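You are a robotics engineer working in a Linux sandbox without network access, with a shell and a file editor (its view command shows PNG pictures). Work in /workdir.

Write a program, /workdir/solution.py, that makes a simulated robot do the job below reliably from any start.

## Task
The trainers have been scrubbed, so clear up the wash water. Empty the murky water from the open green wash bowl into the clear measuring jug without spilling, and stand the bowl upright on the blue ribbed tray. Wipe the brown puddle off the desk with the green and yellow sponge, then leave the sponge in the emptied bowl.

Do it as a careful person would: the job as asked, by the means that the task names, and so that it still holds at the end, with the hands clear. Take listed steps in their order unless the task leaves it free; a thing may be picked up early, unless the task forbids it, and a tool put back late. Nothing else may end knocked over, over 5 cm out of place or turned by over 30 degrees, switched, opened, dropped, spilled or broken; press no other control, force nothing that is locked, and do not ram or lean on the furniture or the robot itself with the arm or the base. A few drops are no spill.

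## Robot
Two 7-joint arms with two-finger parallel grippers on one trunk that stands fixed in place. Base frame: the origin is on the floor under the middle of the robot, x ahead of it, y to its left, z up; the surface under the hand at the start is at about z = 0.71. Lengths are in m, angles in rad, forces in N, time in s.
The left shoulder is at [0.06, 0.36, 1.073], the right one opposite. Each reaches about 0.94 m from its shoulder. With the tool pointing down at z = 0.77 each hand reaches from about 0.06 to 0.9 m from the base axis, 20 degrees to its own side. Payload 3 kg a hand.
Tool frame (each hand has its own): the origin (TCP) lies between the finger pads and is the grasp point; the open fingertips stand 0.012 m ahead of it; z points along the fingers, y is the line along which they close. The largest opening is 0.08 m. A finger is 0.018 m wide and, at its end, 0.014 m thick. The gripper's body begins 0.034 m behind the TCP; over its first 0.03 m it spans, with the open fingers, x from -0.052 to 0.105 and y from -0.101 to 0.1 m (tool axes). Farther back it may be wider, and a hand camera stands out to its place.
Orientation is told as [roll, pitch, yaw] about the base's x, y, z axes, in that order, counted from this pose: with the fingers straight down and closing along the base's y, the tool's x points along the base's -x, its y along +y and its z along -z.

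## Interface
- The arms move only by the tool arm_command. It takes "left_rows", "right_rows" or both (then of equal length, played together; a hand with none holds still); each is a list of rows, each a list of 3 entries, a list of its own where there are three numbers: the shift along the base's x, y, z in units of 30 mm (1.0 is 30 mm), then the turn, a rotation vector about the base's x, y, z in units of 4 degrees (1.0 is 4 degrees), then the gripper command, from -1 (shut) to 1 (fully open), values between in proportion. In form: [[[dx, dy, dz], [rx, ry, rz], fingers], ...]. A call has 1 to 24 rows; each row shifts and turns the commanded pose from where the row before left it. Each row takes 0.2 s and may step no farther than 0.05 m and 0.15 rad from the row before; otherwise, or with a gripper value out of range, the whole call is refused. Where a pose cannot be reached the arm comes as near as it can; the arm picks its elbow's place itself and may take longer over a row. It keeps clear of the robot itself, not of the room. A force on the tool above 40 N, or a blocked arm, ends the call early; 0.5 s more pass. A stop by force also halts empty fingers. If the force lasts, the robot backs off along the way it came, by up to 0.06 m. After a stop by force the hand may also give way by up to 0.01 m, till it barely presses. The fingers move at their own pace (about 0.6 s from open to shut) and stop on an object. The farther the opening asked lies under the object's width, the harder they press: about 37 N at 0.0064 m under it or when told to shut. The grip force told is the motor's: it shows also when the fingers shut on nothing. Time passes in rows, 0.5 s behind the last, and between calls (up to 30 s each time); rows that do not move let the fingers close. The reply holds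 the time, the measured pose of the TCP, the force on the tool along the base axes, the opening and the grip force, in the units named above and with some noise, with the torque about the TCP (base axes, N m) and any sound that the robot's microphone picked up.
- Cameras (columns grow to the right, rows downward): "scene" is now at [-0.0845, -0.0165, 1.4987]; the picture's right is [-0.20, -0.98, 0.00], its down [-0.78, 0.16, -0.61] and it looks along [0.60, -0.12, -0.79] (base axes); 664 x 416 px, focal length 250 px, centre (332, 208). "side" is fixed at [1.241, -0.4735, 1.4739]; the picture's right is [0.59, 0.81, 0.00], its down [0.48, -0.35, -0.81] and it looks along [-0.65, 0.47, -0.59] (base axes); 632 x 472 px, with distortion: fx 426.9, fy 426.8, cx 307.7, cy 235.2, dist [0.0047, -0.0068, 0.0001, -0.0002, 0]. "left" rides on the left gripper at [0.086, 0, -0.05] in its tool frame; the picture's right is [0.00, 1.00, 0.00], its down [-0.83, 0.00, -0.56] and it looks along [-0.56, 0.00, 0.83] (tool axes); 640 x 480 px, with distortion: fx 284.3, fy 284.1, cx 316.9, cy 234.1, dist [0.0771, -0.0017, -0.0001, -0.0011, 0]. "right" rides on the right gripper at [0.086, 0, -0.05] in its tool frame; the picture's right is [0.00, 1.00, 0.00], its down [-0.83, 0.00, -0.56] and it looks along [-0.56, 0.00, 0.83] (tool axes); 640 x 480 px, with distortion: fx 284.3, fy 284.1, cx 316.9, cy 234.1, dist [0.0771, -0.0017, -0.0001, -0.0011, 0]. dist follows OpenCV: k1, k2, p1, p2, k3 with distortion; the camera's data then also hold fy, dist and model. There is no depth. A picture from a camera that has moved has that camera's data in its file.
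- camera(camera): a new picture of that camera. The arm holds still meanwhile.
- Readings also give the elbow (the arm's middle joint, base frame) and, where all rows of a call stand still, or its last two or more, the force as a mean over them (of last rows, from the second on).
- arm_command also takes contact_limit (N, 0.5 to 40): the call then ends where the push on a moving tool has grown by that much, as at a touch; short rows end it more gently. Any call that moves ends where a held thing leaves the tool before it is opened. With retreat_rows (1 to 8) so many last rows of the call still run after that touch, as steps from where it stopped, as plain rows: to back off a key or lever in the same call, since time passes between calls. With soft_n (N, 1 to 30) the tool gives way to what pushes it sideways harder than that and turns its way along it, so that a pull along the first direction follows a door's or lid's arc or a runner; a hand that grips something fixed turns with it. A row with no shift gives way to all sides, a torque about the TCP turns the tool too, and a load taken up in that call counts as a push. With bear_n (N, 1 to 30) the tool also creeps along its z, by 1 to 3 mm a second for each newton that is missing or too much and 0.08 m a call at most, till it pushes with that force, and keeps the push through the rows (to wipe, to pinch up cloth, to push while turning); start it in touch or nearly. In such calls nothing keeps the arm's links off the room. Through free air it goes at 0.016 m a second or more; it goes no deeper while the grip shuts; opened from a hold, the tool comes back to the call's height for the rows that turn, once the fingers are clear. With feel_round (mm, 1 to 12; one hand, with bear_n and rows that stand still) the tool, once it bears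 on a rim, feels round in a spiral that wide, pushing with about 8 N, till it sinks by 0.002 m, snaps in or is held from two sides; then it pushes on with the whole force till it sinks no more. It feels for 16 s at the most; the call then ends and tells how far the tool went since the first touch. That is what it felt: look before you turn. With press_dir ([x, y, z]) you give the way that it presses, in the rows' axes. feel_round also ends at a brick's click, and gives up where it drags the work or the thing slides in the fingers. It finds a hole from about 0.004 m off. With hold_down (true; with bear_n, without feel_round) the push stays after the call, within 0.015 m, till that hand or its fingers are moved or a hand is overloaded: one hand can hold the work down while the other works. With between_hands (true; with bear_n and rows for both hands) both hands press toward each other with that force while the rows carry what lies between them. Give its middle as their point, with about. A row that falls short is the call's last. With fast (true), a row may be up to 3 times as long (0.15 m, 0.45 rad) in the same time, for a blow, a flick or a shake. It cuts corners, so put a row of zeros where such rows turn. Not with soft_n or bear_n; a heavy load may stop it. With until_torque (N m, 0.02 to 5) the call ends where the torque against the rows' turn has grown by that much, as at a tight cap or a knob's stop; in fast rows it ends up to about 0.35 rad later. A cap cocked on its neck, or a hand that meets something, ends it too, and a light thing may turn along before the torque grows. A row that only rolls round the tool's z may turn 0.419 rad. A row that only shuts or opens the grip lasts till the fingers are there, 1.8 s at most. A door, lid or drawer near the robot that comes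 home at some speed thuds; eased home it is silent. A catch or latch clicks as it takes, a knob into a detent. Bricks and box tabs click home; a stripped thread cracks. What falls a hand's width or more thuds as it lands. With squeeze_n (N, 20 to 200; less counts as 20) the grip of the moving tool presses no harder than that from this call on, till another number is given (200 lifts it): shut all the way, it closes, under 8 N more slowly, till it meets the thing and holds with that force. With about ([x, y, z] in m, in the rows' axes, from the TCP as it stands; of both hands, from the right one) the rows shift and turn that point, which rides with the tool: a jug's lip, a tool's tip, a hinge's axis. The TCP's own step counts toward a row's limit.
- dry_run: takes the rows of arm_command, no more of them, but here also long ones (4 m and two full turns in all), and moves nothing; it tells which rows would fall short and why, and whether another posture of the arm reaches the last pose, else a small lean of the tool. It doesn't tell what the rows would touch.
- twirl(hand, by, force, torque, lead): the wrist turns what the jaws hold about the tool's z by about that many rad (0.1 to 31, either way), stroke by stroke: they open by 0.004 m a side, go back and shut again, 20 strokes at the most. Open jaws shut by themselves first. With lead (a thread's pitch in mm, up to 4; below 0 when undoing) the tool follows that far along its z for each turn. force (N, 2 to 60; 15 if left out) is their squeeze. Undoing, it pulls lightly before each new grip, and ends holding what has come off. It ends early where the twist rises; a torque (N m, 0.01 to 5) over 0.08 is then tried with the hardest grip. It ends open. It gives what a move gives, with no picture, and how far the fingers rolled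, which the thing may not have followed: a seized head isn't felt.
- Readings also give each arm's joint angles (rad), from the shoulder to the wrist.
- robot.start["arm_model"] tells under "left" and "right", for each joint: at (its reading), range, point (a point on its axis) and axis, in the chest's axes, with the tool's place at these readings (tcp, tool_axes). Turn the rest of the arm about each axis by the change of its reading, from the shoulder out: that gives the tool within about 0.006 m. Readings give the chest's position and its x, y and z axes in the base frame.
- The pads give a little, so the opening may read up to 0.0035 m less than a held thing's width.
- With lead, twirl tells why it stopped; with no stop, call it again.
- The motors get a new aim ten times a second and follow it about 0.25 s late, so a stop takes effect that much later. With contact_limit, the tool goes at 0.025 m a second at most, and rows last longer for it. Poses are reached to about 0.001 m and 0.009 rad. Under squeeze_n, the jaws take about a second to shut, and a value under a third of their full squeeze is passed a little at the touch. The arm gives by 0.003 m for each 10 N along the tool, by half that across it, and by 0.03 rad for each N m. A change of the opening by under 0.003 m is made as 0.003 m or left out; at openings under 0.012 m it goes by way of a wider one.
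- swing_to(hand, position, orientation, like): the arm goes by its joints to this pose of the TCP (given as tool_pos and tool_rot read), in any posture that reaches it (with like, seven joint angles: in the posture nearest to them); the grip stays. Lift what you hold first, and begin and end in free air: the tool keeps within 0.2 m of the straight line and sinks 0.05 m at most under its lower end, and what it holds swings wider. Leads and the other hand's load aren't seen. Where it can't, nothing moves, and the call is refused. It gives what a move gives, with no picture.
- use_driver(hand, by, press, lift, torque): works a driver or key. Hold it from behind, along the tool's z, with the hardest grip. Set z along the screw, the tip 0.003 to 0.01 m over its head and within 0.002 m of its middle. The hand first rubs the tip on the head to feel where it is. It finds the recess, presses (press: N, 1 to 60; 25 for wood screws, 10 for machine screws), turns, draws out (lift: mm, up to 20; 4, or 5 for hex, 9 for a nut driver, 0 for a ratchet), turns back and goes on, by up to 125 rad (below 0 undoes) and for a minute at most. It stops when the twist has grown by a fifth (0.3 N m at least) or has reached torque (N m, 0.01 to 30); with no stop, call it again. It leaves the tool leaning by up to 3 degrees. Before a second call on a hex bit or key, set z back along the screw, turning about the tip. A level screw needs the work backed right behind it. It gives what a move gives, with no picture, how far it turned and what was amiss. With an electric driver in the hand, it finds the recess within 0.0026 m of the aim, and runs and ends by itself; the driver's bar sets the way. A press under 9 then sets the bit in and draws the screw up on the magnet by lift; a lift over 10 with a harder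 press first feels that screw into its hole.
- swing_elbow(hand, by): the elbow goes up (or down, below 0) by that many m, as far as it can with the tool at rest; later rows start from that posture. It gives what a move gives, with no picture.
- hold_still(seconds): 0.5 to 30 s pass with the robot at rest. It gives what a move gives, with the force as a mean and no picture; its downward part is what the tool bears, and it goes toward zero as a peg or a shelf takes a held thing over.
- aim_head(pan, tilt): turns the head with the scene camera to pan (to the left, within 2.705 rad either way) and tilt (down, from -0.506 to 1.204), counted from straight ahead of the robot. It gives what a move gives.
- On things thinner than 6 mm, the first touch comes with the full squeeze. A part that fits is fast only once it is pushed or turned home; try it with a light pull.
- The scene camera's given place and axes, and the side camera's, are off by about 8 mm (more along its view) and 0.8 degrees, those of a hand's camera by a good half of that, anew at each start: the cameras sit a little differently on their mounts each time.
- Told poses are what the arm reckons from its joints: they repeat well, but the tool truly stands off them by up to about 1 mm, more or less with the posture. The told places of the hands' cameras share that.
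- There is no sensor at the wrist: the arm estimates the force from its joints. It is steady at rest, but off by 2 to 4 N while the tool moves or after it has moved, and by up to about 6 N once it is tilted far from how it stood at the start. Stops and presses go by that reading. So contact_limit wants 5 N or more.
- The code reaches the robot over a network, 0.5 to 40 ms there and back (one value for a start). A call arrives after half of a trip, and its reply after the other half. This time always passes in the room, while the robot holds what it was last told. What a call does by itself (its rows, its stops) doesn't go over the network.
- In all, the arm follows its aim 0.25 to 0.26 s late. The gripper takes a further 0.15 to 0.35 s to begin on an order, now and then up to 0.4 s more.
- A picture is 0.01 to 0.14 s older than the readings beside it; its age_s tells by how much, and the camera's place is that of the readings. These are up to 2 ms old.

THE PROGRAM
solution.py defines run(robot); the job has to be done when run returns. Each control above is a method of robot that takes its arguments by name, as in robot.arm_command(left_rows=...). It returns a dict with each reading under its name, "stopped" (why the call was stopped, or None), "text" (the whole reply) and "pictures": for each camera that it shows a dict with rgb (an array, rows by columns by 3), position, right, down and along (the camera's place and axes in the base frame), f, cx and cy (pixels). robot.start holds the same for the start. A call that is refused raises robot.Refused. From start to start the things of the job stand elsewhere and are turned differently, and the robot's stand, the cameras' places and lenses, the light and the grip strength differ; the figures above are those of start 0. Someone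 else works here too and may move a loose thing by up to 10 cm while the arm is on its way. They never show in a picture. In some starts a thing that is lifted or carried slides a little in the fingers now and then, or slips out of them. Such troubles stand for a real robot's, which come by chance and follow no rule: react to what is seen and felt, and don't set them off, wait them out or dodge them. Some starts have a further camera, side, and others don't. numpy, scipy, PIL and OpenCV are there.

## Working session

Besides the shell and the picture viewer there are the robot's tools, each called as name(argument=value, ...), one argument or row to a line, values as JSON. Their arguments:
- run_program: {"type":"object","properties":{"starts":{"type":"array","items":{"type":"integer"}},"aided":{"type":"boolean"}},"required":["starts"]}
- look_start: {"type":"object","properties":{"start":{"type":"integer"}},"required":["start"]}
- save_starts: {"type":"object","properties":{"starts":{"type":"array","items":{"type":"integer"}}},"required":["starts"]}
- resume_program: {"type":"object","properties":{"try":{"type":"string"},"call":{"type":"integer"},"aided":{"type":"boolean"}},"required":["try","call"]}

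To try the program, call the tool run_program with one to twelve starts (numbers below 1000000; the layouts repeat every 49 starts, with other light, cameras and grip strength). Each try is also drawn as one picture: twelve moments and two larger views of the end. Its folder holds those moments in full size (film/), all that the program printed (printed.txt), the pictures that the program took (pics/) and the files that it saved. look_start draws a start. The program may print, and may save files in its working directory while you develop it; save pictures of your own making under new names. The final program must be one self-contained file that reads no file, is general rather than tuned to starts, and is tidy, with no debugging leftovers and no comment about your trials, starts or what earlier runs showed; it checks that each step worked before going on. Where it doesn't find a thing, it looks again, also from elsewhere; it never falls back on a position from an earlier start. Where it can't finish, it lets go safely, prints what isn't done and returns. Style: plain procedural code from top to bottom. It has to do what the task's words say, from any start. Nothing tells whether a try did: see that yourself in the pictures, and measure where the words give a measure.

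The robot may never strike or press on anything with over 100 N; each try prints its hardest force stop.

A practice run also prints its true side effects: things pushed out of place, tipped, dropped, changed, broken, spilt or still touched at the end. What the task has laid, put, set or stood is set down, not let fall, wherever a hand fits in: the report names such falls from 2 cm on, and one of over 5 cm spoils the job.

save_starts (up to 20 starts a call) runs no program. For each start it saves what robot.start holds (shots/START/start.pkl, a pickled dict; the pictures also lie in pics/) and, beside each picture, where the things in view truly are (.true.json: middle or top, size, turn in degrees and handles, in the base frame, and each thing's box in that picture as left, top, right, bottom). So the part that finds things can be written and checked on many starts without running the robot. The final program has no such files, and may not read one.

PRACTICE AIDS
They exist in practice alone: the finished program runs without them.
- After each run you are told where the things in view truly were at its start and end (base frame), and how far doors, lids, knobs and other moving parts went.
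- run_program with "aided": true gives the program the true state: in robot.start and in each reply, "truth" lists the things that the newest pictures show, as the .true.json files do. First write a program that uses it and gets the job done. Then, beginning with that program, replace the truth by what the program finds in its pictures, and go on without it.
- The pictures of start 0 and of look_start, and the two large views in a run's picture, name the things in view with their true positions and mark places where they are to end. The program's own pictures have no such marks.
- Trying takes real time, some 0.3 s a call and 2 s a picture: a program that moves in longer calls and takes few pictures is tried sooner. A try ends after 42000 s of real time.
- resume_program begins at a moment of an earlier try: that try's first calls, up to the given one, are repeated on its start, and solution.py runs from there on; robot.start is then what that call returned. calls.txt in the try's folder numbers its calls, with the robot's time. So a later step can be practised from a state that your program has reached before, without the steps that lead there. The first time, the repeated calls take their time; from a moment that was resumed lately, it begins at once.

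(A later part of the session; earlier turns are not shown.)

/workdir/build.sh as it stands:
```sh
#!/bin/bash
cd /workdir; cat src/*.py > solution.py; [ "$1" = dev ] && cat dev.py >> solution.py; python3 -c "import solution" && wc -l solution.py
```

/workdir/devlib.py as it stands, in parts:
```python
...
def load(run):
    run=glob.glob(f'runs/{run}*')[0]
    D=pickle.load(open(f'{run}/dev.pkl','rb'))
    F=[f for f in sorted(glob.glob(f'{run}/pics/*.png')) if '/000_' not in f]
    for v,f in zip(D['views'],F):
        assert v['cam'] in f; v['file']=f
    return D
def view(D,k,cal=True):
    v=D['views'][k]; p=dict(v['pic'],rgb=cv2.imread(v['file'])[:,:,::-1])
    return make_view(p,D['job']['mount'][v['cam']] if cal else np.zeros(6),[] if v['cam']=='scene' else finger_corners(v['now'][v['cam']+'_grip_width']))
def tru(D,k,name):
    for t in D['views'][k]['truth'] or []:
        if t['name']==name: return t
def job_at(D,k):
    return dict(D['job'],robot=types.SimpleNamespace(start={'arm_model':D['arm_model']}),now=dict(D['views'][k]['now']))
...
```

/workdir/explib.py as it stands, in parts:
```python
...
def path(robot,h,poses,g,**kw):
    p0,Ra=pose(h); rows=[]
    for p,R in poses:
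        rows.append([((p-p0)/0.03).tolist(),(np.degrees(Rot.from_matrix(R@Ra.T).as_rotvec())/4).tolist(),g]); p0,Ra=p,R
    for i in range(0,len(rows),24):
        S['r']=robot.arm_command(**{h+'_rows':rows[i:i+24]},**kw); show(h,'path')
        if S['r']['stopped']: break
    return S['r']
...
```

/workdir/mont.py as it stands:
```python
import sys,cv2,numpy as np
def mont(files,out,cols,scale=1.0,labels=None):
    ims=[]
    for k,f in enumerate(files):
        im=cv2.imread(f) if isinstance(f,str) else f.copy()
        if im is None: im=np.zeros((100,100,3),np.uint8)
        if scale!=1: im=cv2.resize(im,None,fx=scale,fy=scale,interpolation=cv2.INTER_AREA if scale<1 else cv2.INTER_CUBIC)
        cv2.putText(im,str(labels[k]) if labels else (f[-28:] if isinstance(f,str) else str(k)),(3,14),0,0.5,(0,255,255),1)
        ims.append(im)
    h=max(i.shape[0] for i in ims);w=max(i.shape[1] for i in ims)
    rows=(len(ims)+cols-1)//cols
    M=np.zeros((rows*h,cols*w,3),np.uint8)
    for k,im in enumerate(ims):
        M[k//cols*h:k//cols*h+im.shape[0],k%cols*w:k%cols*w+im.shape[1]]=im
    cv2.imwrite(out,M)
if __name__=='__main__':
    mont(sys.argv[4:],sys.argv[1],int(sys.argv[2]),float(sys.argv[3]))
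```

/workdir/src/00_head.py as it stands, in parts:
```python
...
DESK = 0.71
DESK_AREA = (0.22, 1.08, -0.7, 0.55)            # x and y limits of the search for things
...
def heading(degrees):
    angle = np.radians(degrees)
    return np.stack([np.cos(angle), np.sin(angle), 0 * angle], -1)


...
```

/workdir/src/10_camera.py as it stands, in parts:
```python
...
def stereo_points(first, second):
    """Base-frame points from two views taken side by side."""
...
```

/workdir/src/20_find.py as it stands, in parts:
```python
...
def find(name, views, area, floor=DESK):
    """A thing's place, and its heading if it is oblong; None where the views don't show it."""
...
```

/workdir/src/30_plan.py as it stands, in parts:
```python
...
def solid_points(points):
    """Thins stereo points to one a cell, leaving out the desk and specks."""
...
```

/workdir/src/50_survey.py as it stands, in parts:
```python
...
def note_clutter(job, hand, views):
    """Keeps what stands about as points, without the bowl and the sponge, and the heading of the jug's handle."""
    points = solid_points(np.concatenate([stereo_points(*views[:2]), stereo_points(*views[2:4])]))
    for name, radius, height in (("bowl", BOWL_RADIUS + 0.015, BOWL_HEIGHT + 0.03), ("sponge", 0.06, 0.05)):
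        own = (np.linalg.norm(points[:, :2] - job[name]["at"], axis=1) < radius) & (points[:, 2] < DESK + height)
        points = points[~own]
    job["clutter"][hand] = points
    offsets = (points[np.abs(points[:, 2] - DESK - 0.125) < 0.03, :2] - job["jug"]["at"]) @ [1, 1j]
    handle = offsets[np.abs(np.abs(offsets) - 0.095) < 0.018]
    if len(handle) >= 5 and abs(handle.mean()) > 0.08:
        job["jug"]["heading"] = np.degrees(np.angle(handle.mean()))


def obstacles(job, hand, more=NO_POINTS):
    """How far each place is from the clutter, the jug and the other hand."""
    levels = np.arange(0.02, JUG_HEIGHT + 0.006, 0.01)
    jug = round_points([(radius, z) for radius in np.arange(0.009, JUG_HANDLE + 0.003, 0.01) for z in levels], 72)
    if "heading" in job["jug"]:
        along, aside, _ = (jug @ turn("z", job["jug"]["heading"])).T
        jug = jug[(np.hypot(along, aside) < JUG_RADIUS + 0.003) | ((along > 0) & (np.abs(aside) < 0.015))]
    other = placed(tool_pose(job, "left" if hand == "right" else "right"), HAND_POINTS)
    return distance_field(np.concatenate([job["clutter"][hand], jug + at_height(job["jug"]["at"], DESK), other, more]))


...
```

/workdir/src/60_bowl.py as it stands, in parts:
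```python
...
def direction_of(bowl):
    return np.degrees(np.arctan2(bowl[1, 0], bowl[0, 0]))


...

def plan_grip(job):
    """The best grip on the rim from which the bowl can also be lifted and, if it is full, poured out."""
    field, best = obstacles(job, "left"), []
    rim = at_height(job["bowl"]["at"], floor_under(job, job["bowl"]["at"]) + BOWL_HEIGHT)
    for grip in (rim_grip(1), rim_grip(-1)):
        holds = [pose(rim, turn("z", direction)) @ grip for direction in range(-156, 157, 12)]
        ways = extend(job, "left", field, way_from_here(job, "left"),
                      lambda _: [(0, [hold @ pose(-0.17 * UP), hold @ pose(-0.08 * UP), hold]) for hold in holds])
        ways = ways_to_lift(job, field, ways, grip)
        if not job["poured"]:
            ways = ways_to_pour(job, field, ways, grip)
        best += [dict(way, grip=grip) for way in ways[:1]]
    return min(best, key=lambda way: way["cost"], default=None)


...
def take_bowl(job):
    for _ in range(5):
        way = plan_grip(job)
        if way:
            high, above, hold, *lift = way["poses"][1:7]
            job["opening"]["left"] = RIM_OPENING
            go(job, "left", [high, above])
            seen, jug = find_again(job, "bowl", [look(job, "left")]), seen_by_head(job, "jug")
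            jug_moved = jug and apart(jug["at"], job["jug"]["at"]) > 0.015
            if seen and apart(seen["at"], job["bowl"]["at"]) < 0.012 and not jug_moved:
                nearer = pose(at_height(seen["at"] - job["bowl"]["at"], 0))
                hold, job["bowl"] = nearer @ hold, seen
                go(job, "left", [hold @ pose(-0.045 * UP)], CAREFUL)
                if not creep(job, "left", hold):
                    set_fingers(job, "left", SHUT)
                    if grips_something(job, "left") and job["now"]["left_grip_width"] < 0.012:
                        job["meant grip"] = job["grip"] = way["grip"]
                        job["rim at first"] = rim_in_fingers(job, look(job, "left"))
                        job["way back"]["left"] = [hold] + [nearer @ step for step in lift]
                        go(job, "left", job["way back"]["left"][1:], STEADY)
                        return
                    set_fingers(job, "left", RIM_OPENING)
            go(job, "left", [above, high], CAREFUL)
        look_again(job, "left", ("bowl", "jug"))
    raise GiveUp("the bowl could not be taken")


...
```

View /workdir/v/a.png

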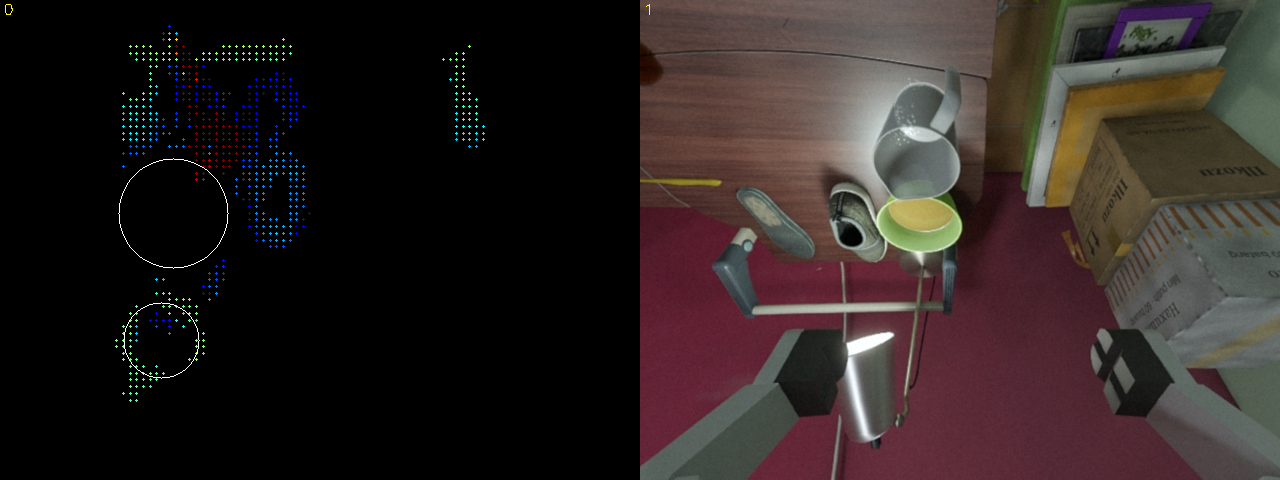

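```bash
cd /workdir && cat > t9.py <<'EOF'
from devlib import *
import sys
for r in sorted(glob.glob('runs/01[6-9]_*')+glob.glob('runs/02*')):
    r=os.path.basename(r)
    try: D=load(r)
    except Exception as e: print(r,e); continue
    if not D['views'][0]['truth']: continue
    t=tru(D,0,'measuring jug'); yaw=t['yaw']; at=np.array(t['centre'][:2])-0.0175*heading(yaw)[:2]
    V=[view(D,k) for k in range(4)]
    pts=solid_points(np.concatenate([stereo_points(*V[:2]),stereo_points(*V[2:4])]))
    off=(pts[np.abs(pts[:,2]-DESK-0.125)<0.03,:2]-at)@[1,1j]
    h=off[np.abs(np.abs(off)-0.095)<0.018]
    A=np.arange(0,360,5); cnt=np.array([(np.abs((h*np.exp(-1j*np.radians(a))).imag)<0.014)[(h*np.exp(-1j*np.radians(a))).real>0].sum() for a in A])
    a=A[cnt.argmax()]; other=cnt[np.abs((A-a+180)%360-180)>40].max()
    print(r,'yaw',yaw%360,'est',a,cnt.max(),other,len(h),'old',D['job']['jug'].get('heading'))
EOF
python3 t9.py
```

```text
016_start0 yaw 207.0 est 200 9 0 9 old -157.6123362493975
016_start101 yaw 311.0 est 310 14 0 16 old -45.88210272214446
016_start102 yaw 103.0 est 105 16 0 18 old None
016_start103 yaw 88.0 est 85 11 0 13 old 87.96405852086598
016_start104 yaw 43.0 est 40 11 0 15 old 39.126385232644104
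016_start105 yaw 293.0 est 290 12 0 18 old -67.45933100303613
016_start65 yaw 256.0 est 255 18 3 24 old -96.01337362142598
016_start85 yaw 159.0 est 0 0 0 0 old None
017_start101 yaw 311.0 est 310 16 0 17 old -46.424651350604
017_start106 yaw 148.0 est 150 28 5 33 old None
017_start107 yaw 268.0 est 265 21 2 26 old -86.93572566939297
017_start108 yaw 193.0 est 190 11 0 14 old None
017_start109 yaw 13.0 est 20 17 0 25 old 6.057834936643564
017_start110 yaw 273.0 est 270 3 0 3 old None
017_start111 yaw 106.0 est 105 30 0 37 old 106.63676334002155
017_start112 yaw 182.0 est 180 12 1 16 old None
017_start113 yaw 202.0 est 205 11 0 13 old -158.6187803465095
017_start65 yaw 256.0 est 260 20 0 23 old -101.97522673725199
```

```bash
cd /workdir && python3 - <<'EOF'
import re
p='src/50_survey.py'; s=open(p).read()
old=s[s.index("    offsets = (points[np.abs(points[:, 2] - DESK - 0.125)"):s.index("def obstacles")]
new='''    offsets = (points[np.abs(points[:, 2] - DESK - 0.125) < 0.03, :2] - job["jug"]["at"]) @ [1, 1j]
    angles = np.arange(0, 360, 5)
    turned = offsets[:, None] * np.exp(-1j * np.radians(angles))
    counts = ((np.abs(turned.real - 0.095) < 0.018) & (np.abs(turned.imag) < 0.014)).sum(0)
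    rival = np.roll(counts, -counts.argmax())[9:-8].max()
    if counts.max() >= max(6, 2 * rival):
        job["jug"]["heading"] = angles[counts.argmax()]


'''
s=s.replace(old,new); open(p,'w').write(s)
EOF
cat > t10.py <<'EOF'
from devlib import *
import sys
for r in sys.argv[1:]:
    D=load(r); k=[i for i,v in enumerate(D['views']) if v['who']=='note_head_offsets'][0]
    job=job_at(D,k); job['poured']=False
    V=[view(D,i) for i in range(14)]; both=V[1:7]+V[8:]
    for n in ('bowl','jug','tray','sponge'): job[n]=find(n,both,DESK_AREA)
    note_clutter(job,'left',V[:4])
    t=time.time(); w=plan_grip(job)
    print(r,job['jug'],job['bowl'],w and (round(w['cost'],1), round(direction_of(w['poses'][3]@np.linalg.inv(w['grip']))), round(direction_of(w['poses'][7]@np.linalg.inv(w['grip']))), w['joints']),'%.1fs'%(time.time()-t))
EOF
python3 t10.py 017_start106 017_start107 017_start108 017_start109 017_start110 017_start111 017_start112 017_start113 017_start65 016_start85 016_start0
```

```text
017_start106 {'at': array([0.6894, 0.2621]), 'heading': np.int64(150)} {'at': array([0.8794, 0.2446])} (np.float64(17.8), -72, -81, array([ 0.4781,  0.9113,  0.0318,  1.1803, -1.211 ,  2.1262, -2.5031])) 0.7s
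017_start107 {'at': array([0.6766, 0.0784]), 'heading': np.int64(265)} {'at': array([0.8436, 0.3547])} (np.float64(7.8), -72, -114, array([ 0.8453,  0.8024, -0.1094,  1.3818, -1.2892,  1.8006,  0.6324])) 2.0s
017_start108 {'at': array([0.5812, 0.3087]), 'heading': np.int64(195)} {'at': array([0.8459, 0.3149])} (np.float64(10.2), 60, 105, array([-0.7599,  0.2358,  0.4442,  2.3034,  1.4495,  1.5128, -0.9401])) 1.8s
017_start109 {'at': array([0.669 , 0.0384]), 'heading': np.int64(20)} {'at': array([0.8546, 0.3163])} (np.float64(7.2), -72, -117, array([ 0.898 ,  0.8429, -0.1142,  1.3152, -1.2895,  1.8049,  0.6053])) 2.0s
017_start110 {'at': array([0.396 , 0.1844])} {'at': array([0.6957, 0.3041])} (np.float64(11.5), -120, -119, array([-0.6145, -0.9195,  1.6456,  2.5416, -0.5541,  1.2345,  0.5938])) 2.0s
017_start111 {'at': array([0.6556, 0.3168]), 'heading': np.int64(105)} {'at': array([0.8659, 0.3869])} (np.float64(9.1), -60, -97, array([ 0.3956,  0.5463,  0.0725,  1.7929, -1.3425,  1.8265,  0.8062])) 1.6s
017_start112 {'at': array([0.5359, 0.2385]), 'heading': np.int64(180)} {'at': array([0.7923, 0.369 ])} (np.float64(8.5), -84, -119, array([ 0.1355,  0.2452,  0.6051,  2.3133, -1.4568,  1.7973,  0.9758])) 2.0s
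017_start113 {'at': array([0.5312, 0.2531]), 'heading': np.int64(200)} {'at': array([0.8372, 0.3229])} (np.float64(11.6), -84, -118, array([ 0.0145,  0.2401,  0.7085,  2.3402, -1.4599,  1.813 ,  0.9864])) 1.9s
017_start65 {'at': array([0.7097, 0.2161]), 'heading': np.int64(260)} {'at': array([0.9478, 0.3075])} (np.float64(13.9), -24, -85, array([ 0.483 ,  1.0514,  0.1389,  0.9522, -1.3509,  2.1888, -2.5967])) 1.1s
016_start85 {'at': array([0.36  , 0.1801])} {'at': array([0.733 , 0.3051])} (np.float64(13.4), -96, -118, array([-0.4829, -1.1369,  1.6398,  2.5829, -0.3122,  1.2376,  0.4185])) 2.2s
016_start0 {'at': array([0.4359, 0.1898]), 'heading': np.int64(200)} {'at': array([0.8054, 0.3487])} (np.float64(8.9), -60, -120, array([-0.7666, -0.7842,  1.6834,  2.4883, -0.7338,  1.2312,  0.6962])) 2.1s
```

```bash
cd /workdir && python3 - <<'EOF'
p='src/60_bowl.py'; s=open(p).read()
s=s.replace('def plan_grip(job):','def plan_grip(job, spacing):').replace("for direction in range(-156, 157, 12)]","for direction in range(-156, 157, spacing)]").replace("way = plan_grip(job)\n","way = plan_grip(job, 12) or plan_grip(job, 4)\n")
open(p,'w').write(s)
EOF
sed -i 's/plan_grip(job)/plan_grip(job,12)/' t10.py; ./build.sh dev
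```

```text
1218 solution.py
```

run_program(
  starts=[106,99,100,115,116,117,118,119,120,121,122,123],
  aided=true,
)

```text
start 106: the program ran to its end; ended at 200 s after 115 calls; force stops 0; side effects: none; picture: runs/018_start106/film.png
truly, at the start (base frame, m): wash bowl middle [0.879, 0.242, 0.755], turned -90.0 degrees; measuring jug middle [0.679, 0.269, 0.782], turned 148.0 degrees; drying tray top [0.359, -0.008, 0.717], turned -178.0 degrees; sponge middle [0.631, -0.367, 0.726]; lamp head middle [0.978, 0.164, 1.054], turned to 0.1 degrees (shut 0.0, open 30.0)
truly, at the end (base frame, m): wash bowl middle [0.379, -0.038, 0.762], turned -120.0 degrees; measuring jug middle [0.679, 0.269, 0.782], turned 148.0 degrees; drying tray top [0.359, -0.008, 0.717], turned -178.0 degrees; sponge middle [0.377, -0.038, 0.741]; black tin lid middle [0.508, -0.385, 0.727], turned -90.0 degrees; nail brush middle [0.51, -0.495, 0.727], turned -102.0 degrees; black polish tin middle [0.508, -0.385, 0.719], turned -90.0 degrees
truly, parts that move: lamp head turns from 0 (shut) to 30 (open) degrees: 0.1 at the start, 0.1 to 0.1 on the way, 0.1 at the end; lamp switch turns from 0 (shut) to 60 (open) degrees: 60 at the start, 60 to 60 on the way, 60 at the end; insole ball turns from -50 (shut) to 65 (open) degrees: -0 at the start, -0 to -0 on the way, -0 at the end; left desk drawer slides from 0 (shut) to 260 (open) mm: 0 at the start, 0 to 0 on the way, 0 at the end; right desk drawer slides from 0 (shut) to 260 (open) mm: 0 at the start, 0 to 0 on the way, 0 at the end; insole ball turns from -50 (shut) to 65 (open) degrees: -0 at the start, -0 to -0 on the way, -0 at the end; insole ball turns from -50 (shut) to 65 (open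) degrees: -0 at the start, -0 to -0 on the way, -0 at the end

start 99: the program ran to its end; ended at 196 s after 109 calls; force stops 0; side effects: none; picture: runs/018_start99/film.png
truly, at the start (base frame, m): wash bowl middle [0.825, 0.262, 0.755], turned 5.0 degrees; measuring jug middle [0.598, 0.177, 0.782], turned -29.0 degrees; drying tray top [0.36, -0.137, 0.717], turned 179.0 degrees; sponge middle [0.739, -0.15, 0.726]; lamp head middle [0.978, 0.164, 1.054], turned to 0.1 degrees (shut 0.0, open 30.0)
truly, at the end (base frame, m): wash bowl middle [0.358, -0.135, 0.762], turned -41.0 degrees; measuring jug middle [0.598, 0.177, 0.782], turned -29.0 degrees; drying tray top [0.36, -0.137, 0.717], turned 179.0 degrees; sponge middle [0.36, -0.133, 0.742]; black tin lid middle [0.508, -0.385, 0.727], turned -90.0 degrees; nail brush middle [0.51, -0.495, 0.727], turned -102.0 degrees; black polish tin middle [0.508, -0.385, 0.719], turned -90.0 degrees
truly, parts that move: lamp head turns from 0 (shut) to 30 (open) degrees: 0.1 at the start, 0.1 to 0.1 on the way, 0.1 at the end; lamp switch turns from 0 (shut) to 60 (open) degrees: 60 at the start, 60 to 60 on the way, 60 at the end; left desk drawer slides from 0 (shut) to 260 (open) mm: 0 at the start, 0 to 0 on the way, 0 at the end; right desk drawer slides from 0 (shut) to 260 (open) mm: 0 at the start, 0 to 0 on the way, 0 at the end; insole ball turns from -50 (shut) to 65 (open) degrees: -0 at the start, -0 to -0 on the way, -0 at the end; insole ball turns from -50 (shut) to 65 (open) degrees: -0 at the start, -0 to -0 on the way, -0 at the end; insole toe turns from -50 (shut) to 65 (open) degrees: -0 at the start, -0 to -0 on the way, -0 at the end; insole toe turns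 from -50 (shut) to 65 (open) degrees: -0 at the start, -0 to -0 on the way, -0 at the end

start 100: the program ran to its end; ended at 197 s after 112 calls; force stops 0; side effects: none; picture: runs/018_start100/film.png
truly, at the start (base frame, m): wash bowl middle [0.812, 0.319, 0.755], turned -117.0 degrees; measuring jug middle [0.566, 0.202, 0.782], turned -20.0 degrees; drying tray top [0.37, -0.1, 0.717], turned -90.0 degrees; sponge middle [0.616, -0.468, 0.726]; lamp head middle [0.978, 0.214, 1.054], turned to 0.1 degrees (shut 0.0, open 30.0); lamp switch middle [1.028, 0.235, 1.127], turned to 60.0 degrees (shut 0.0, open 60.0)
truly, at the end (base frame, m): wash bowl middle [0.367, -0.101, 0.762], turned 135.0 degrees; measuring jug middle [0.566, 0.202, 0.782], turned -20.0 degrees; drying tray top [0.37, -0.1, 0.717], turned -90.0 degrees; sponge middle [0.366, -0.101, 0.742]; nail brush middle [0.51, -0.445, 0.727], turned -102.0 degrees; black tin lid middle [0.508, -0.335, 0.727], turned -90.0 degrees; black polish tin middle [0.508, -0.335, 0.719], turned -90.0 degrees
truly, parts that move: lamp head turns from 0 (shut) to 30 (open) degrees: 0.1 at the start, 0.1 to 0.1 on the way, 0.1 at the end; lamp switch turns from 0 (shut) to 60 (open) degrees: 60 at the start, 60 to 60 on the way, 60 at the end; left desk drawer slides from 0 (shut) to 260 (open) mm: 0 at the start, 0 to 0 on the way, 0 at the end; right desk drawer slides from 0 (shut) to 260 (open) mm: 0 at the start, 0 to 0 on the way, 0 at the end; insole ball turns from -50 (shut) to 65 (open) degrees: -0 at the start, -0 to -0 on the way, -0 at the end; insole ball turns from -50 (shut) to 65 (open) degrees: -0 at the start, -0 to -0 on the way, -0 at the end

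start 115: the program ran to its end; ended at 202 s after 111 calls; force stops 0; side effects: none; picture: runs/018_start115/film.png
truly, at the start (base frame, m): wash bowl middle [0.828, 0.309, 0.755], turned -76.0 degrees; measuring jug middle [0.636, 0.076, 0.782], turned -15.0 degrees; drying tray top [0.316, -0.089, 0.717], turned -180.0 degrees; sponge middle [0.638, -0.268, 0.726]; lamp head middle [0.978, 0.214, 1.054], turned to 0.1 degrees (shut 0.0, open 30.0); right trainer middle [0.78, -0.45, 0.758], turned -90.0 degrees; lamp switch middle [1.028, 0.236, 1.127], turned to 60.0 degrees (shut 0.0, open 60.0); black tin lid middle [0.508, -0.335, 0.727], turned -90.0 degrees; nail brush middle [0.51, -0.445, 0.727], turned -102.0 degrees
truly, at the end (base frame, m): wash bowl middle [0.318, -0.086, 0.762], turned 172.0 degrees; measuring jug middle [0.636, 0.076, 0.782], turned -15.0 degrees; drying tray top [0.316, -0.089, 0.717], turned -180.0 degrees; sponge middle [0.318, -0.085, 0.742]; nail brush middle [0.51, -0.445, 0.727], turned -102.0 degrees; black tin lid middle [0.508, -0.335, 0.727], turned -90.0 degrees; black polish tin middle [0.508, -0.335, 0.719], turned -90.0 degrees
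truly, parts that move: lamp head turns from 0 (shut) to 30 (open) degrees: 0.1 at the start, 0.1 to 0.1 on the way, 0.1 at the end; lamp switch turns from 0 (shut) to 60 (open) degrees: 60 at the start, 60 to 60 on the way, 60 at the end; left desk drawer slides from 0 (shut) to 260 (open) mm: 0 at the start, 0 to 0 on the way, 0 at the end; right desk drawer slides from 0 (shut) to 260 (open) mm: 0 at the start, 0 to 0 on the way, 0 at the end; insole ball turns from -50 (shut) to 65 (open) degrees: -0 at the start, -0 to -0 on the way, -0 at the end; insole ball turns from -50 (shut) to 65 (open) degrees: -0 at the start, -0 to -0 on the way, -0 at the end

start 116: the program ran to its end; ended at 128 s after 80 calls; force stops 0; side effects: sponge was laid on the spill, not wiped over it; picture: runs/018_start116/film.png
truly, at the start (base frame, m): wash bowl middle [0.919, 0.264, 0.755], turned -12.0 degrees; measuring jug middle [0.755, 0.036, 0.782], turned -129.0 degrees; drying tray top [0.42, -0.15, 0.717], turned -90.0 degrees; sponge middle [0.705, -0.41, 0.726]; drying tray middle [0.42, -0.15, 0.719], turned -90.0 degrees; black tin lid middle [0.558, -0.385, 0.727], turned -90.0 degrees; black polish tin middle [0.558, -0.385, 0.719], turned -90.0 degrees
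truly, at the end (base frame, m): wash bowl middle [0.919, 0.264, 0.755], turned -12.0 degrees; measuring jug middle [0.755, 0.036, 0.782], turned -129.0 degrees; drying tray top [0.42, -0.15, 0.717], turned -90.0 degrees; sponge middle [0.705, -0.41, 0.726]; tripod column middle [0.45, 0.84, 1.246], slid to 0.0009 (shut 0.0, open 0.38); black tin lid middle [0.558, -0.385, 0.727], turned -90.0 degrees; nail brush middle [0.56, -0.495, 0.727], turned -102.0 degrees
truly, parts that move: left desk drawer slides from 0 (shut) to 260 (open) mm: 0 at the start, 0 to 0 on the way, 0 at the end; lamp head turns from 0 (shut) to 30 (open) degrees: 0.1 at the start, 0.1 to 0.1 on the way, 0.1 at the end; lamp switch turns from 0 (shut) to 60 (open) degrees: 60 at the start, 60 to 60 on the way, 60 at the end; tripod column slides from 0 (shut) to 380 (open) mm: 0.9 at the start, 0.9 to 0.9 on the way, 0.9 at the end
Not done: emptying the bowl into the jug, standing the bowl on the tray, wiping up the puddle, leaving the sponge in the bowl; the bowl could not be taken

start 117: the program ran to its end; ended at 203 s after 110 calls; force stops 0; side effects: none; picture: runs/018_start117/film.png
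truly, at the start (base frame, m): wash bowl middle [0.84, 0.267, 0.755], turned -13.0 degrees; measuring jug middle [0.719, 0.044, 0.782], turned -139.0 degrees; drying tray top [0.42, -0.15, 0.717], turned -90.0 degrees; sponge middle [0.708, -0.427, 0.726]; lamp head middle [1.028, 0.164, 1.054], turned to 0.1 degrees (shut 0.0, open 30.0); black tin lid middle [0.558, -0.385, 0.727], turned -90.0 degrees; black polish tin middle [0.558, -0.385, 0.719], turned -90.0 degrees; lamp switch middle [1.078, 0.185, 1.127], turned to 60.0 degrees (shut 0.0, open 60.0)
truly, at the end (base frame, m): wash bowl middle [0.431, -0.152, 0.762], turned 170.0 degrees; measuring jug middle [0.719, 0.044, 0.782], turned -139.0 degrees; drying tray top [0.42, -0.15, 0.717], turned -90.0 degrees; sponge middle [0.434, -0.149, 0.742]; tripod column middle [0.45, 0.84, 1.246], slid to 0.0009 (shut 0.0, open 0.38); black tin lid middle [0.558, -0.385, 0.727], turned -90.0 degrees; nail brush middle [0.56, -0.495, 0.727], turned -102.0 degrees
truly, parts that move: lamp head turns from 0 (shut) to 30 (open) degrees: 0.1 at the start, 0.1 to 0.1 on the way, 0.1 at the end; lamp switch turns from 0 (shut) to 60 (open) degrees: 60 at the start, 60 to 60 on the way, 60 at the end; left desk drawer slides from 0 (shut) to 260 (open) mm: 0 at the start, 0 to 0 on the way, 0 at the end; tripod column slides from 0 (shut) to 380 (open) mm: 0.9 at the start, 0.9 to 0.9 on the way, 0.9 at the end; insole ball turns from -50 (shut) to 65 (open) degrees: -0 at the start, -0 to -0 on the way, -0 at the end; right desk drawer slides from 0 (shut) to 260 (open) mm: 0 at the start, 0 to 0 on the way, 0 at the end; insole ball turns from -50 (shut) to 65 (open) degrees: -0 at the start, -0 to -0 on the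 way, -0 at the end; insole ball turns from -50 (shut) to 65 (open) degrees: -0 at the start, -0 to -0 on the way, -0 at the end

start 118: the program ran to its end; ended at 200 s after 111 calls; force stops 0; side effects: none; picture: runs/018_start118/film.png
truly, at the start (base frame, m): wash bowl middle [0.881, 0.279, 0.755], turned -84.0 degrees; measuring jug middle [0.673, 0.257, 0.782], turned -21.0 degrees; drying tray top [0.37, -0.15, 0.717], turned -90.0 degrees; sponge middle [0.628, -0.507, 0.726]; sticker middle [0.662, -0.23, 0.71], turned -80.0 degrees; black tin lid middle [0.508, -0.385, 0.727], turned -90.0 degrees; black polish tin middle [0.508, -0.385, 0.719], turned -90.0 degrees
truly, at the end (base frame, m): wash bowl middle [0.37, -0.148, 0.762], turned -135.0 degrees; measuring jug middle [0.673, 0.257, 0.782], turned -21.0 degrees; drying tray top [0.37, -0.15, 0.717], turned -90.0 degrees; sponge middle [0.37, -0.149, 0.741]; black tin lid middle [0.508, -0.385, 0.727], turned -90.0 degrees; tripod column middle [0.4, 0.84, 1.246], slid to 0.0009 (shut 0.0, open 0.38); nail brush middle [0.51, -0.495, 0.727], turned -102.0 degrees; black polish tin middle [0.508, -0.385, 0.719], turned -90.0 degrees
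truly, parts that move: lamp head turns from 0 (shut) to 30 (open) degrees: 0.1 at the start, 0.1 to 0.1 on the way, 0.1 at the end; lamp switch turns from 0 (shut) to 60 (open) degrees: 60 at the start, 60 to 60 on the way, 60 at the end; tripod column slides from 0 (shut) to 380 (open) mm: 0.9 at the start, 0.9 to 0.9 on the way, 0.9 at the end; left desk drawer slides from 0 (shut) to 260 (open) mm: 0 at the start, 0 to 0 on the way, 0 at the end; right desk drawer slides from 0 (shut) to 260 (open) mm: 0 at the start, 0 to 0 on the way, 0 at the end; insole ball turns from -50 (shut) to 65 (open) degrees: -0 at the start, -0 to -0 on the way, -0 at the end; insole ball turns from -50 (shut) to 65 (open) degrees: -0 at the start, -0 to -0 on the way, -0 at the end

start 119: the program ran to its end; ended at 203 s after 112 calls; force stops 0; side effects: none; picture: runs/018_start119/film.png
truly, at the start (base frame, m): wash bowl middle [0.735, 0.33, 0.755], turned 46.0 degrees; measuring jug middle [0.477, 0.253, 0.782], turned -51.0 degrees; drying tray top [0.37, -0.1, 0.717], turned -90.0 degrees; sponge middle [0.764, -0.142, 0.726]
truly, at the end (base frame, m): wash bowl middle [0.368, -0.099, 0.762], turned -76.0 degrees; measuring jug middle [0.477, 0.253, 0.782], turned -51.0 degrees; drying tray top [0.37, -0.1, 0.717], turned -90.0 degrees; sponge middle [0.366, -0.099, 0.742]; nail brush middle [0.51, -0.445, 0.727], turned -102.0 degrees; black tin lid middle [0.508, -0.335, 0.727], turned -90.0 degrees; black polish tin middle [0.508, -0.335, 0.719], turned -90.0 degrees
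truly, parts that move: lamp head turns from 0 (shut) to 30 (open) degrees: 0.1 at the start, 0.1 to 0.1 on the way, 0.1 at the end; left desk drawer slides from 0 (shut) to 260 (open) mm: 0 at the start, 0 to 0 on the way, 0 at the end; lamp switch turns from 0 (shut) to 60 (open) degrees: 60 at the start, 60 to 60 on the way, 60 at the end; right desk drawer slides from 0 (shut) to 260 (open) mm: 0 at the start, 0 to 0 on the way, 0 at the end; insole ball turns from -50 (shut) to 65 (open) degrees: -0 at the start, -0 to -0 on the way, -0 at the end; insole ball turns from -50 (shut) to 65 (open) degrees: -0 at the start, -0 to -0 on the way, -0 at the end; insole toe turns from -50 (shut) to 65 (open) degrees: -0 at the start, -0 to -0 on the way, -0 at the end; insole toe turns from -50 (shut) to 65 (open) degrees: -0 at the start, -0 to -0 on the way, -0 at the end

start 120: the program ran to its end; ended at 110 s after 66 calls; force stops 1, the hardest at 40 N; side effects: spilled 445 ml or g; bowl was dropped, not set down; sponge was laid on the spill, not wiped over it; something was spilt; picture: runs/018_start120/film.png
truly, at the start (base frame, m): wash bowl middle [0.846, 0.299, 0.755], turned 10.0 degrees; measuring jug middle [0.503, 0.107, 0.782], turned 173.0 degrees; drying tray top [0.37, -0.15, 0.717], turned -90.0 degrees; sponge middle [0.651, -0.384, 0.726]; lamp head middle [0.978, 0.164, 1.054], turned to 0.1 degrees (shut 0.0, open 30.0); lamp switch middle [1.028, 0.186, 1.127], turned to 60.0 degrees (shut 0.0, open 60.0)
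truly, at the end (base frame, m): wash bowl middle [1.221, 0.47, 0.045], turned -119.0 degrees; measuring jug middle [0.503, 0.107, 0.782], turned 173.0 degrees; drying tray top [0.37, -0.15, 0.717], turned -90.0 degrees; sponge middle [0.651, -0.384, 0.726]; black tin lid middle [0.508, -0.385, 0.727], turned -90.0 degrees; tripod column middle [0.4, 0.84, 1.246], slid to 0.0009 (shut 0.0, open 0.38); nail brush middle [0.51, -0.495, 0.727], turned -102.0 degrees; black polish tin middle [0.508, -0.385, 0.719], turned -90.0 degrees
truly, parts that move: lamp head turns from 0 (shut) to 30 (open) degrees: 0.1 at the start, 0.1 to 0.1 on the way, 0.1 at the end; lamp switch turns from 0 (shut) to 60 (open) degrees: 60 at the start, 60 to 60 on the way, 60 at the end; tripod column slides from 0 (shut) to 380 (open) mm: 0.9 at the start, 0.9 to 0.9 on the way, 0.9 at the end
Not done: emptying the bowl into the jug, standing the bowl on the tray, wiping up the puddle, leaving the sponge in the bowl; the bowl is not to be seen

start 121: the program ran to its end; ended at 200 s after 110 calls; force stops 0; side effects: none; picture: runs/018_start121/film.png
truly, at the start (base frame, m): wash bowl middle [0.858, 0.255, 0.755], turned 178.0 degrees; measuring jug middle [0.525, 0.212, 0.782], turned 92.0 degrees; drying tray top [0.354, -0.103, 0.717], turned -101.0 degrees; sponge middle [0.64, -0.384, 0.726]; right trainer middle [0.78, -0.5, 0.758], turned -90.0 degrees
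truly, at the end (base frame, m): wash bowl middle [0.353, -0.101, 0.762], turned 71.0 degrees; measuring jug middle [0.525, 0.212, 0.782], turned 92.0 degrees; drying tray top [0.354, -0.103, 0.717], turned -101.0 degrees; sponge middle [0.352, -0.101, 0.742]; black tin lid middle [0.508, -0.385, 0.727], turned -90.0 degrees; tripod column middle [0.4, 0.84, 1.246], slid to 0.0009 (shut 0.0, open 0.38); nail brush middle [0.51, -0.495, 0.727], turned -102.0 degrees; black polish tin middle [0.508, -0.385, 0.719], turned -90.0 degrees
truly, parts that move: lamp head turns from 0 (shut) to 30 (open) degrees: 0.1 at the start, 0.1 to 0.1 on the way, 0.1 at the end; lamp switch turns from 0 (shut) to 60 (open) degrees: 60 at the start, 60 to 60 on the way, 60 at the end; tripod column slides from 0 (shut) to 380 (open) mm: 0.9 at the start, 0.9 to 0.9 on the way, 0.9 at the end; left desk drawer slides from 0 (shut) to 260 (open) mm: 0 at the start, 0 to 0 on the way, 0 at the end; right desk drawer slides from 0 (shut) to 260 (open) mm: 0 at the start, 0 to 0 on the way, 0 at the end; insole ball turns from -50 (shut) to 65 (open) degrees: -0 at the start, -0 to -0 on the way, -0 at the end; insole ball turns from -50 (shut) to 65 (open) degrees: -0 at the start, -0 to -0 on the way, -0 at the end

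start 122: the program ran to its end; ended at 203 s after 111 calls; force stops 0; side effects: none; picture: runs/018_start122/film.png
truly, at the start (base frame, m): wash bowl middle [0.875, 0.305, 0.755], turned -175.0 degrees; measuring jug middle [0.462, 0.246, 0.782], turned -8.0 degrees; drying tray top [0.37, -0.1, 0.717], turned -90.0 degrees; sponge middle [0.655, -0.421, 0.726]
truly, at the end (base frame, m): wash bowl middle [0.368, -0.098, 0.762], turned 83.0 degrees; measuring jug middle [0.462, 0.246, 0.782], turned -8.0 degrees; drying tray top [0.37, -0.1, 0.717], turned -90.0 degrees; sponge middle [0.372, -0.1, 0.743]; nail brush middle [0.51, -0.445, 0.727], turned -102.0 degrees; black tin lid middle [0.508, -0.335, 0.727], turned -90.0 degrees; black polish tin middle [0.508, -0.335, 0.719], turned -90.0 degrees
truly, parts that move: lamp head turns from 0 (shut) to 30 (open) degrees: 0.1 at the start, 0.1 to 0.1 on the way, 0.1 at the end; left desk drawer slides from 0 (shut) to 260 (open) mm: 0 at the start, 0 to 0 on the way, 0 at the end; lamp switch turns from 0 (shut) to 60 (open) degrees: 60 at the start, 60 to 60 on the way, 60 at the end; right desk drawer slides from 0 (shut) to 260 (open) mm: 0 at the start, 0 to 0 on the way, 0 at the end; insole ball turns from -50 (shut) to 65 (open) degrees: -0 at the start, -0 to -0 on the way, -0 at the end; insole ball turns from -50 (shut) to 65 (open) degrees: -0 at the start, -0 to -0 on the way, -0 at the end

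start 123: the program ran to its end; ended at 209 s after 116 calls; force stops 0; side effects: none; picture: runs/018_start123/film.png
truly, at the start (base frame, m): wash bowl middle [0.879, 0.292, 0.755], turned -90.0 degrees; measuring jug middle [0.677, 0.264, 0.782], turned -103.0 degrees; drying tray top [0.411, 0.142, 0.717], turned -175.0 degrees; sponge middle [0.622, -0.413, 0.726]; lamp head middle [0.978, 0.214, 1.054], turned to 0.1 degrees (shut 0.0, open 30.0); lamp switch middle [1.028, 0.235, 1.127], turned to 60.0 degrees (shut 0.0, open 60.0)
truly, at the end (base frame, m): wash bowl middle [0.413, 0.138, 0.762], turned 15.0 degrees; measuring jug middle [0.677, 0.264, 0.782], turned -103.0 degrees; drying tray top [0.411, 0.142, 0.717], turned -175.0 degrees; sponge middle [0.413, 0.14, 0.742]; nail brush middle [0.51, -0.445, 0.727], turned -102.0 degrees; black tin lid middle [0.508, -0.335, 0.727], turned -90.0 degrees; black polish tin middle [0.508, -0.335, 0.719], turned -90.0 degrees
truly, parts that move: lamp head turns from 0 (shut) to 30 (open) degrees: 0.1 at the start, 0.1 to 0.1 on the way, 0.1 at the end; lamp switch turns from 0 (shut) to 60 (open) degrees: 60 at the start, 60 to 60 on the way, 60 at the end; left desk drawer slides from 0 (shut) to 260 (open) mm: 0 at the start, 0 to 0 on the way, 0 at the end; insole ball turns from -50 (shut) to 65 (open) degrees: -0 at the start, -0 to -0 on the way, -0 at the end; insole ball turns from -50 (shut) to 65 (open) degrees: -0 at the start, -0 to -0 on the way, -0 at the end; insole ball turns from -50 (shut) to 65 (open) degrees: -0 at the start, -0 to -0 on the way, -0 at the end; right desk drawer slides from 0 (shut) to 260 (open) mm: 0 at the start, 0 to 0 on the way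, 0 at the end
```

```bash
cd /workdir; grep -v "^LOOK" runs/018_start120/log.txt | cut -c1-260 | sed -n '/== take_bowl/,$p' | head -50; grep "^LOOK" runs/018_start120/log.txt | cut -c1-200 | sed -n '14,24p'
```

```text
== take_bowl 51.9
 extend 12 0.0s 2.64 [-0.16  1.06  0.16  1.22  0.11  0.82  0.16]
 extend 60 0.1s 3.93 [-0.18  0.7   0.18  1.4   0.11  0.95  0.42]
 extend 300 0.8s 5.41 [-0.35  0.15  0.45  2.22  0.21  0.85 -0.4 ]
 extend 60 0.2s 8.48 [ 0.45  0.56  0.56  1.85 -1.29  2.15  0.95]
 extend 15 0.0s 2.07 [-0.06  0.85  0.15  1.67 -0.3   0.41 -1.28]
 extend 60 0.1s 3.46 [-0.12  0.55  0.28  1.68 -0.32  0.73 -1.04]
 extend 300 0.8s 5.86 [-0.44 -0.08  0.53  2.5   0.41  0.74 -3.36]
 extend 60 0.2s 9.82 [ 0.39  0.8   0.65  1.5  -1.19  2.46 -2.12]
  play left 17  t 63.7 [0.7892, 0.3971, 0.9405] [-13.0, 0.0, 30.0] F [-0.1, -0.4, 0.7] T [0.06, 0.05, -0.02] w 0.0479 0.1 q [-0.23, 0.65, 0.18, 1.5, 0.12, 0.91, 0.36]  
  play left 4  t 65.0 [0.7987, 0.3789, 0.854] [-13.0, -0.0, 30.0] F [-0.2, 0.5, -0.2] T [-0.07, -0.02, 0.16] w 0.0479 0.2 q [-0.19, 0.81, 0.17, 1.48, 0.12, 0.77, 0.36]  
   rim score 0.67
 find bowl 1 {'at': [0.8456, 0.302]}
   rim score 0.59
 find jug 1 {'at': [0.5164, 0.1277]}
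  play left 3  t 66.2 [0.8037, 0.3756, 0.8191] [-13.0, -0.0, 30.0] F [0.5, -0.6, 0.0] T [0.02, 0.15, 0.14] w 0.0479 0.0 q [-0.18, 0.88, 0.17, 1.44, 0.12, 0.73, 0.35]  
  play left 23 {'contact_limit': 6} t 71.3 [0.8083, 0.3671, 0.776] [-13.0, 0.0, 30.0] F [-0.7, -0.1, -0.4] T [0.01, 0.02, 0.18] w 0.0479 0.1 q [-0.16, 0.98, 0.16, 1.37, 0.11, 0.7, 0.36]  
  play left 5  t 73.4 [0.8084, 0.367, 0.7764] [-14.0, -0.0, 30.0] F [-0.4, -0.8, 0.9] T [-0.34, -0.31, 0.21] w 0.0042 38.3 q [-0.17, 0.98, 0.17, 1.38, 0.12, 0.69, 0.35]  
 rim_in_fingers slide 1 roll 0.0
  play left 3  t 74.5 [0.8069, 0.3672, 0.8049] [-12.0, 0.0, 30.0] F [0.5, -0.7, -5.0] T [0.33, 0.1, 0.32] w 0.0042 38.4 q [-0.15, 0.92, 0.14, 1.39, 0.1, 0.74, 0.39]  
== recover 76.5
  play left 5  t 78.4 [0.7945, 0.4042, 0.8322] [-13.0, 0.0, 30.0] F [-0.2, -0.4, 0.6] T [-0.04, 0.07, 0.23] w 0.0476 0.1 q [-0.22, 0.84, 0.16, 1.47, 0.13, 0.76, 0.32]  
  play left 9  t 80.7 [0.794, 0.405, 0.9606] [-13.0, 0.0, 30.0] F [-0.1, -0.7, -0.1] T [0.12, -0.06, 0.03] w 0.0476 0.1 q [-0.23, 0.64, 0.16, 1.46, 0.14, 0.95, 0.35]  
== look_again 80.7
  play left 14  t 84.0 [0.5399, 0.3201, 1.1605] [-0.0, -15.0, -0.0] F [0.1, -0.5, 0.1] T [-0.11, 0.05, 0.2] w 0.0795 0.0 q [-0.15, -0.4, 0.22, 2.33, 0.09, 0.95, 0.01]  
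  play left 3  t 85.1 [0.5605, 0.2662, 1.1799] [0.0, -15.0, 0.0] F [-0.8, -0.4, 0.0] T [0.16, 0.05, 0.25] w 0.0795 0.2 q [-0.13, -0.33, 0.3, 2.2, 0.06, 1.0, 0.14]  
  play left 7  t 87.0 [0.4902, 0.2669, 1.1397] [-0.0, 14.0, 0.0] F [0.2, 0.4, 1.3] T [-0.04, 0.05, 0.13] w 0.0795 0.0 q [-0.12, -0.22, 0.28, 2.09, 0.1, 1.51, 0.13]  
  play left 3  t 88.1 [0.4642, 0.3203, 1.13] [0.0, 14.0, 0.0] F [-0.9, 0.4, -0.2] T [-0.02, -0.06, 0.26] w 0.0795 0.1 q [-0.15, -0.32, 0.22, 2.22, 0.08, 1.48, 0.03]  
  play left 10  t 90.7 [0.4206, 0.4198, 1.1502] [0.0, 0.0, -45.0] F [0.5, 0.1, -0.3] T [-0.02, 0.12, 0.29] w 0.0795 0.0 q [-0.11, -0.61, -0.04, 2.45, -0.03, 1.31, -0.93]  
   rim score 0.07
 find bowl 4 None
   rim score 0.20
 find bowl 4 None
  play left 10  t 93.4 [0.5502, 0.3003, 1.1801] [-0.0, 0.0, -90.0] F [-1.0, -0.4, 0.0] T [0.09, 0.04, 0.06] w 0.0795 0.1 q [0.12, -0.21, 0.0, 2.03, 0.0, 1.33, -1.45]  
  play left 13  t 96.5 [0.6199, 0.36, 1.1001] [0.0, -0.0, -30.0] F [0.0, -0.3, 0.0] T [0.0, 0.14, 0.07] w 0.0795 0.1 q [0.02, 0.02, -0.02, 1.97, 0.0, 1.15, -0.52]  
  play left 9  t 98.9 [0.4198, 0.42, 1.1489] [0.0, -0.0, -45.0] F [-0.3, -0.1, -0.2] T [-0.01, 0.17, 0.1] w 0.0795 0.0 q [-0.02, -0.63, -0.11, 2.46, -0.07, 1.3, -0.88]  
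   rim score 0.21
 find bowl 2 None
   rim score 0.22
 find bowl 2 None
  play left 6  t 100.9 [0.4199, 0.2998, 1.2001] [-0.0, 5.0, -20.0] F [0.2, 1.0, -0.6] T [0.0, 0.28, 0.09] w 0.0795 0.2 q [-0.03, -0.56, 0.15, 2.26, 0.06, 1.52, -0.26]  
  play left 17  t 104.8 [0.6196, 0.2504, 1.1504] [0.0, 0.0, 60.0] F [0.2, 0.0, -0.1] T [-0.02, 0.06, 0.36] w 0.0795 0.2 q [-0.17, 0.03, 0.37, 1.83, -0.01, 1.28, 1.24]  
  play left 23  t 109.9 [0.42, 0.4201, 1.1506] [0.0, 0.0, -44.0] F [0.3, -0.1, 0.0] T [-0.02, 0.09, 0.07] w 0.0795 0.1 q [-0.1, -0.62, -0.05, 2.45, -0.03, 1.31, -0.92]  
   rim score 0.14
 find bowl 2 None
   rim score 0.24
 find bowl 2 None
== put_back 109.9
LOOK 13 right views_from 45.2 | bowl [0.846, 0.299, 0.755] 0 10.0 |  jug [0.503, 0.107, 0.782] 0 173.0 | tray [0.37, -0.15, 0.719] 0 -90.0 | onge [0.651, -0.384, 0.726]  
LOOK 14 scene note_head_offsets 51.9 | bowl [0.846, 0.299, 0.755] 0 10.0 |  jug [0.503, 0.107, 0.782] 0 173.0 | tray [0.37, -0.15, 0.717]  -90.0 | onge [0.651, -0.384, 0.726]  
LOOK 15 left take_bowl 65.0 | bowl [0.846, 0.299, 0.755] 0 10.0 |  jug [0.503, 0.107, 0.782] 0 173.0 | tray [0.37, -0.15, 0.717]  -90.0 | onge [0.651, -0.384, 0.726]  
LOOK 16 scene seen_by_head 65.0 | bowl [0.846, 0.299, 0.755] 0 10.0 |  jug [0.503, 0.107, 0.782] 0 173.0 | tray [0.37, -0.15, 0.717]  -90.0 | onge [0.651, -0.384, 0.726]  
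LOOK 17 left take_bowl 73.4 | bowl [0.845, 0.302, 0.755] 0 10.0 |  jug [0.503, 0.107, 0.782] 0 173.0 | tray [0.37, -0.15, 0.717]  -90.0 | onge [0.651, -0.384, 0.726]  
LOOK 18 left views_from 84.0 | bowl [1.221, 0.47, 0.045] 0 -119.0 |  jug [0.503, 0.107, 0.782] 0 173.0 | tray [0.37, -0.15, 0.717]  -90.0 | onge [0.651, -0.384, 0.726]  
LOOK 19 left views_from 85.1 | bowl [1.221, 0.47, 0.045] 0 -119.0 |  jug [0.503, 0.107, 0.782] 0 173.0 | tray [0.37, -0.15, 0.717]  -90.0 | onge [0.651, -0.384, 0.726]  
LOOK 20 left views_from 87.0 | bowl [1.221, 0.47, 0.045] 0 -119.0 |  jug [0.503, 0.107, 0.782] 0 173.0 | tray [0.37, -0.15, 0.717]  -90.0 | onge [0.651, -0.384, 0.726]  
LOOK 21 left views_from 88.1 | bowl [1.221, 0.47, 0.045] 0 -119.0 |  jug [0.503, 0.107, 0.782] 0 173.0 | tray [0.37, -0.15, 0.717]  -90.0 | onge [0.651, -0.384, 0.726]  
LOOK 22 left views_from 93.4 | bowl [1.221, 0.47, 0.045] 0 -119.0 |  jug [0.503, 0.107, 0.782] 0 173.0 | tray [0.37, -0.15, 0.717]  -90.0 | onge [0.651, -0.384, 0.726]  
LOOK 23 left views_from 96.5 | bowl [1.221, 0.47, 0.045] 0 -119.0 |  jug [0.503, 0.107, 0.782] 0 173.0 | tray [0.37, -0.15, 0.717]  -90.0 | onge [0.651, -0.384, 0.726]  
```

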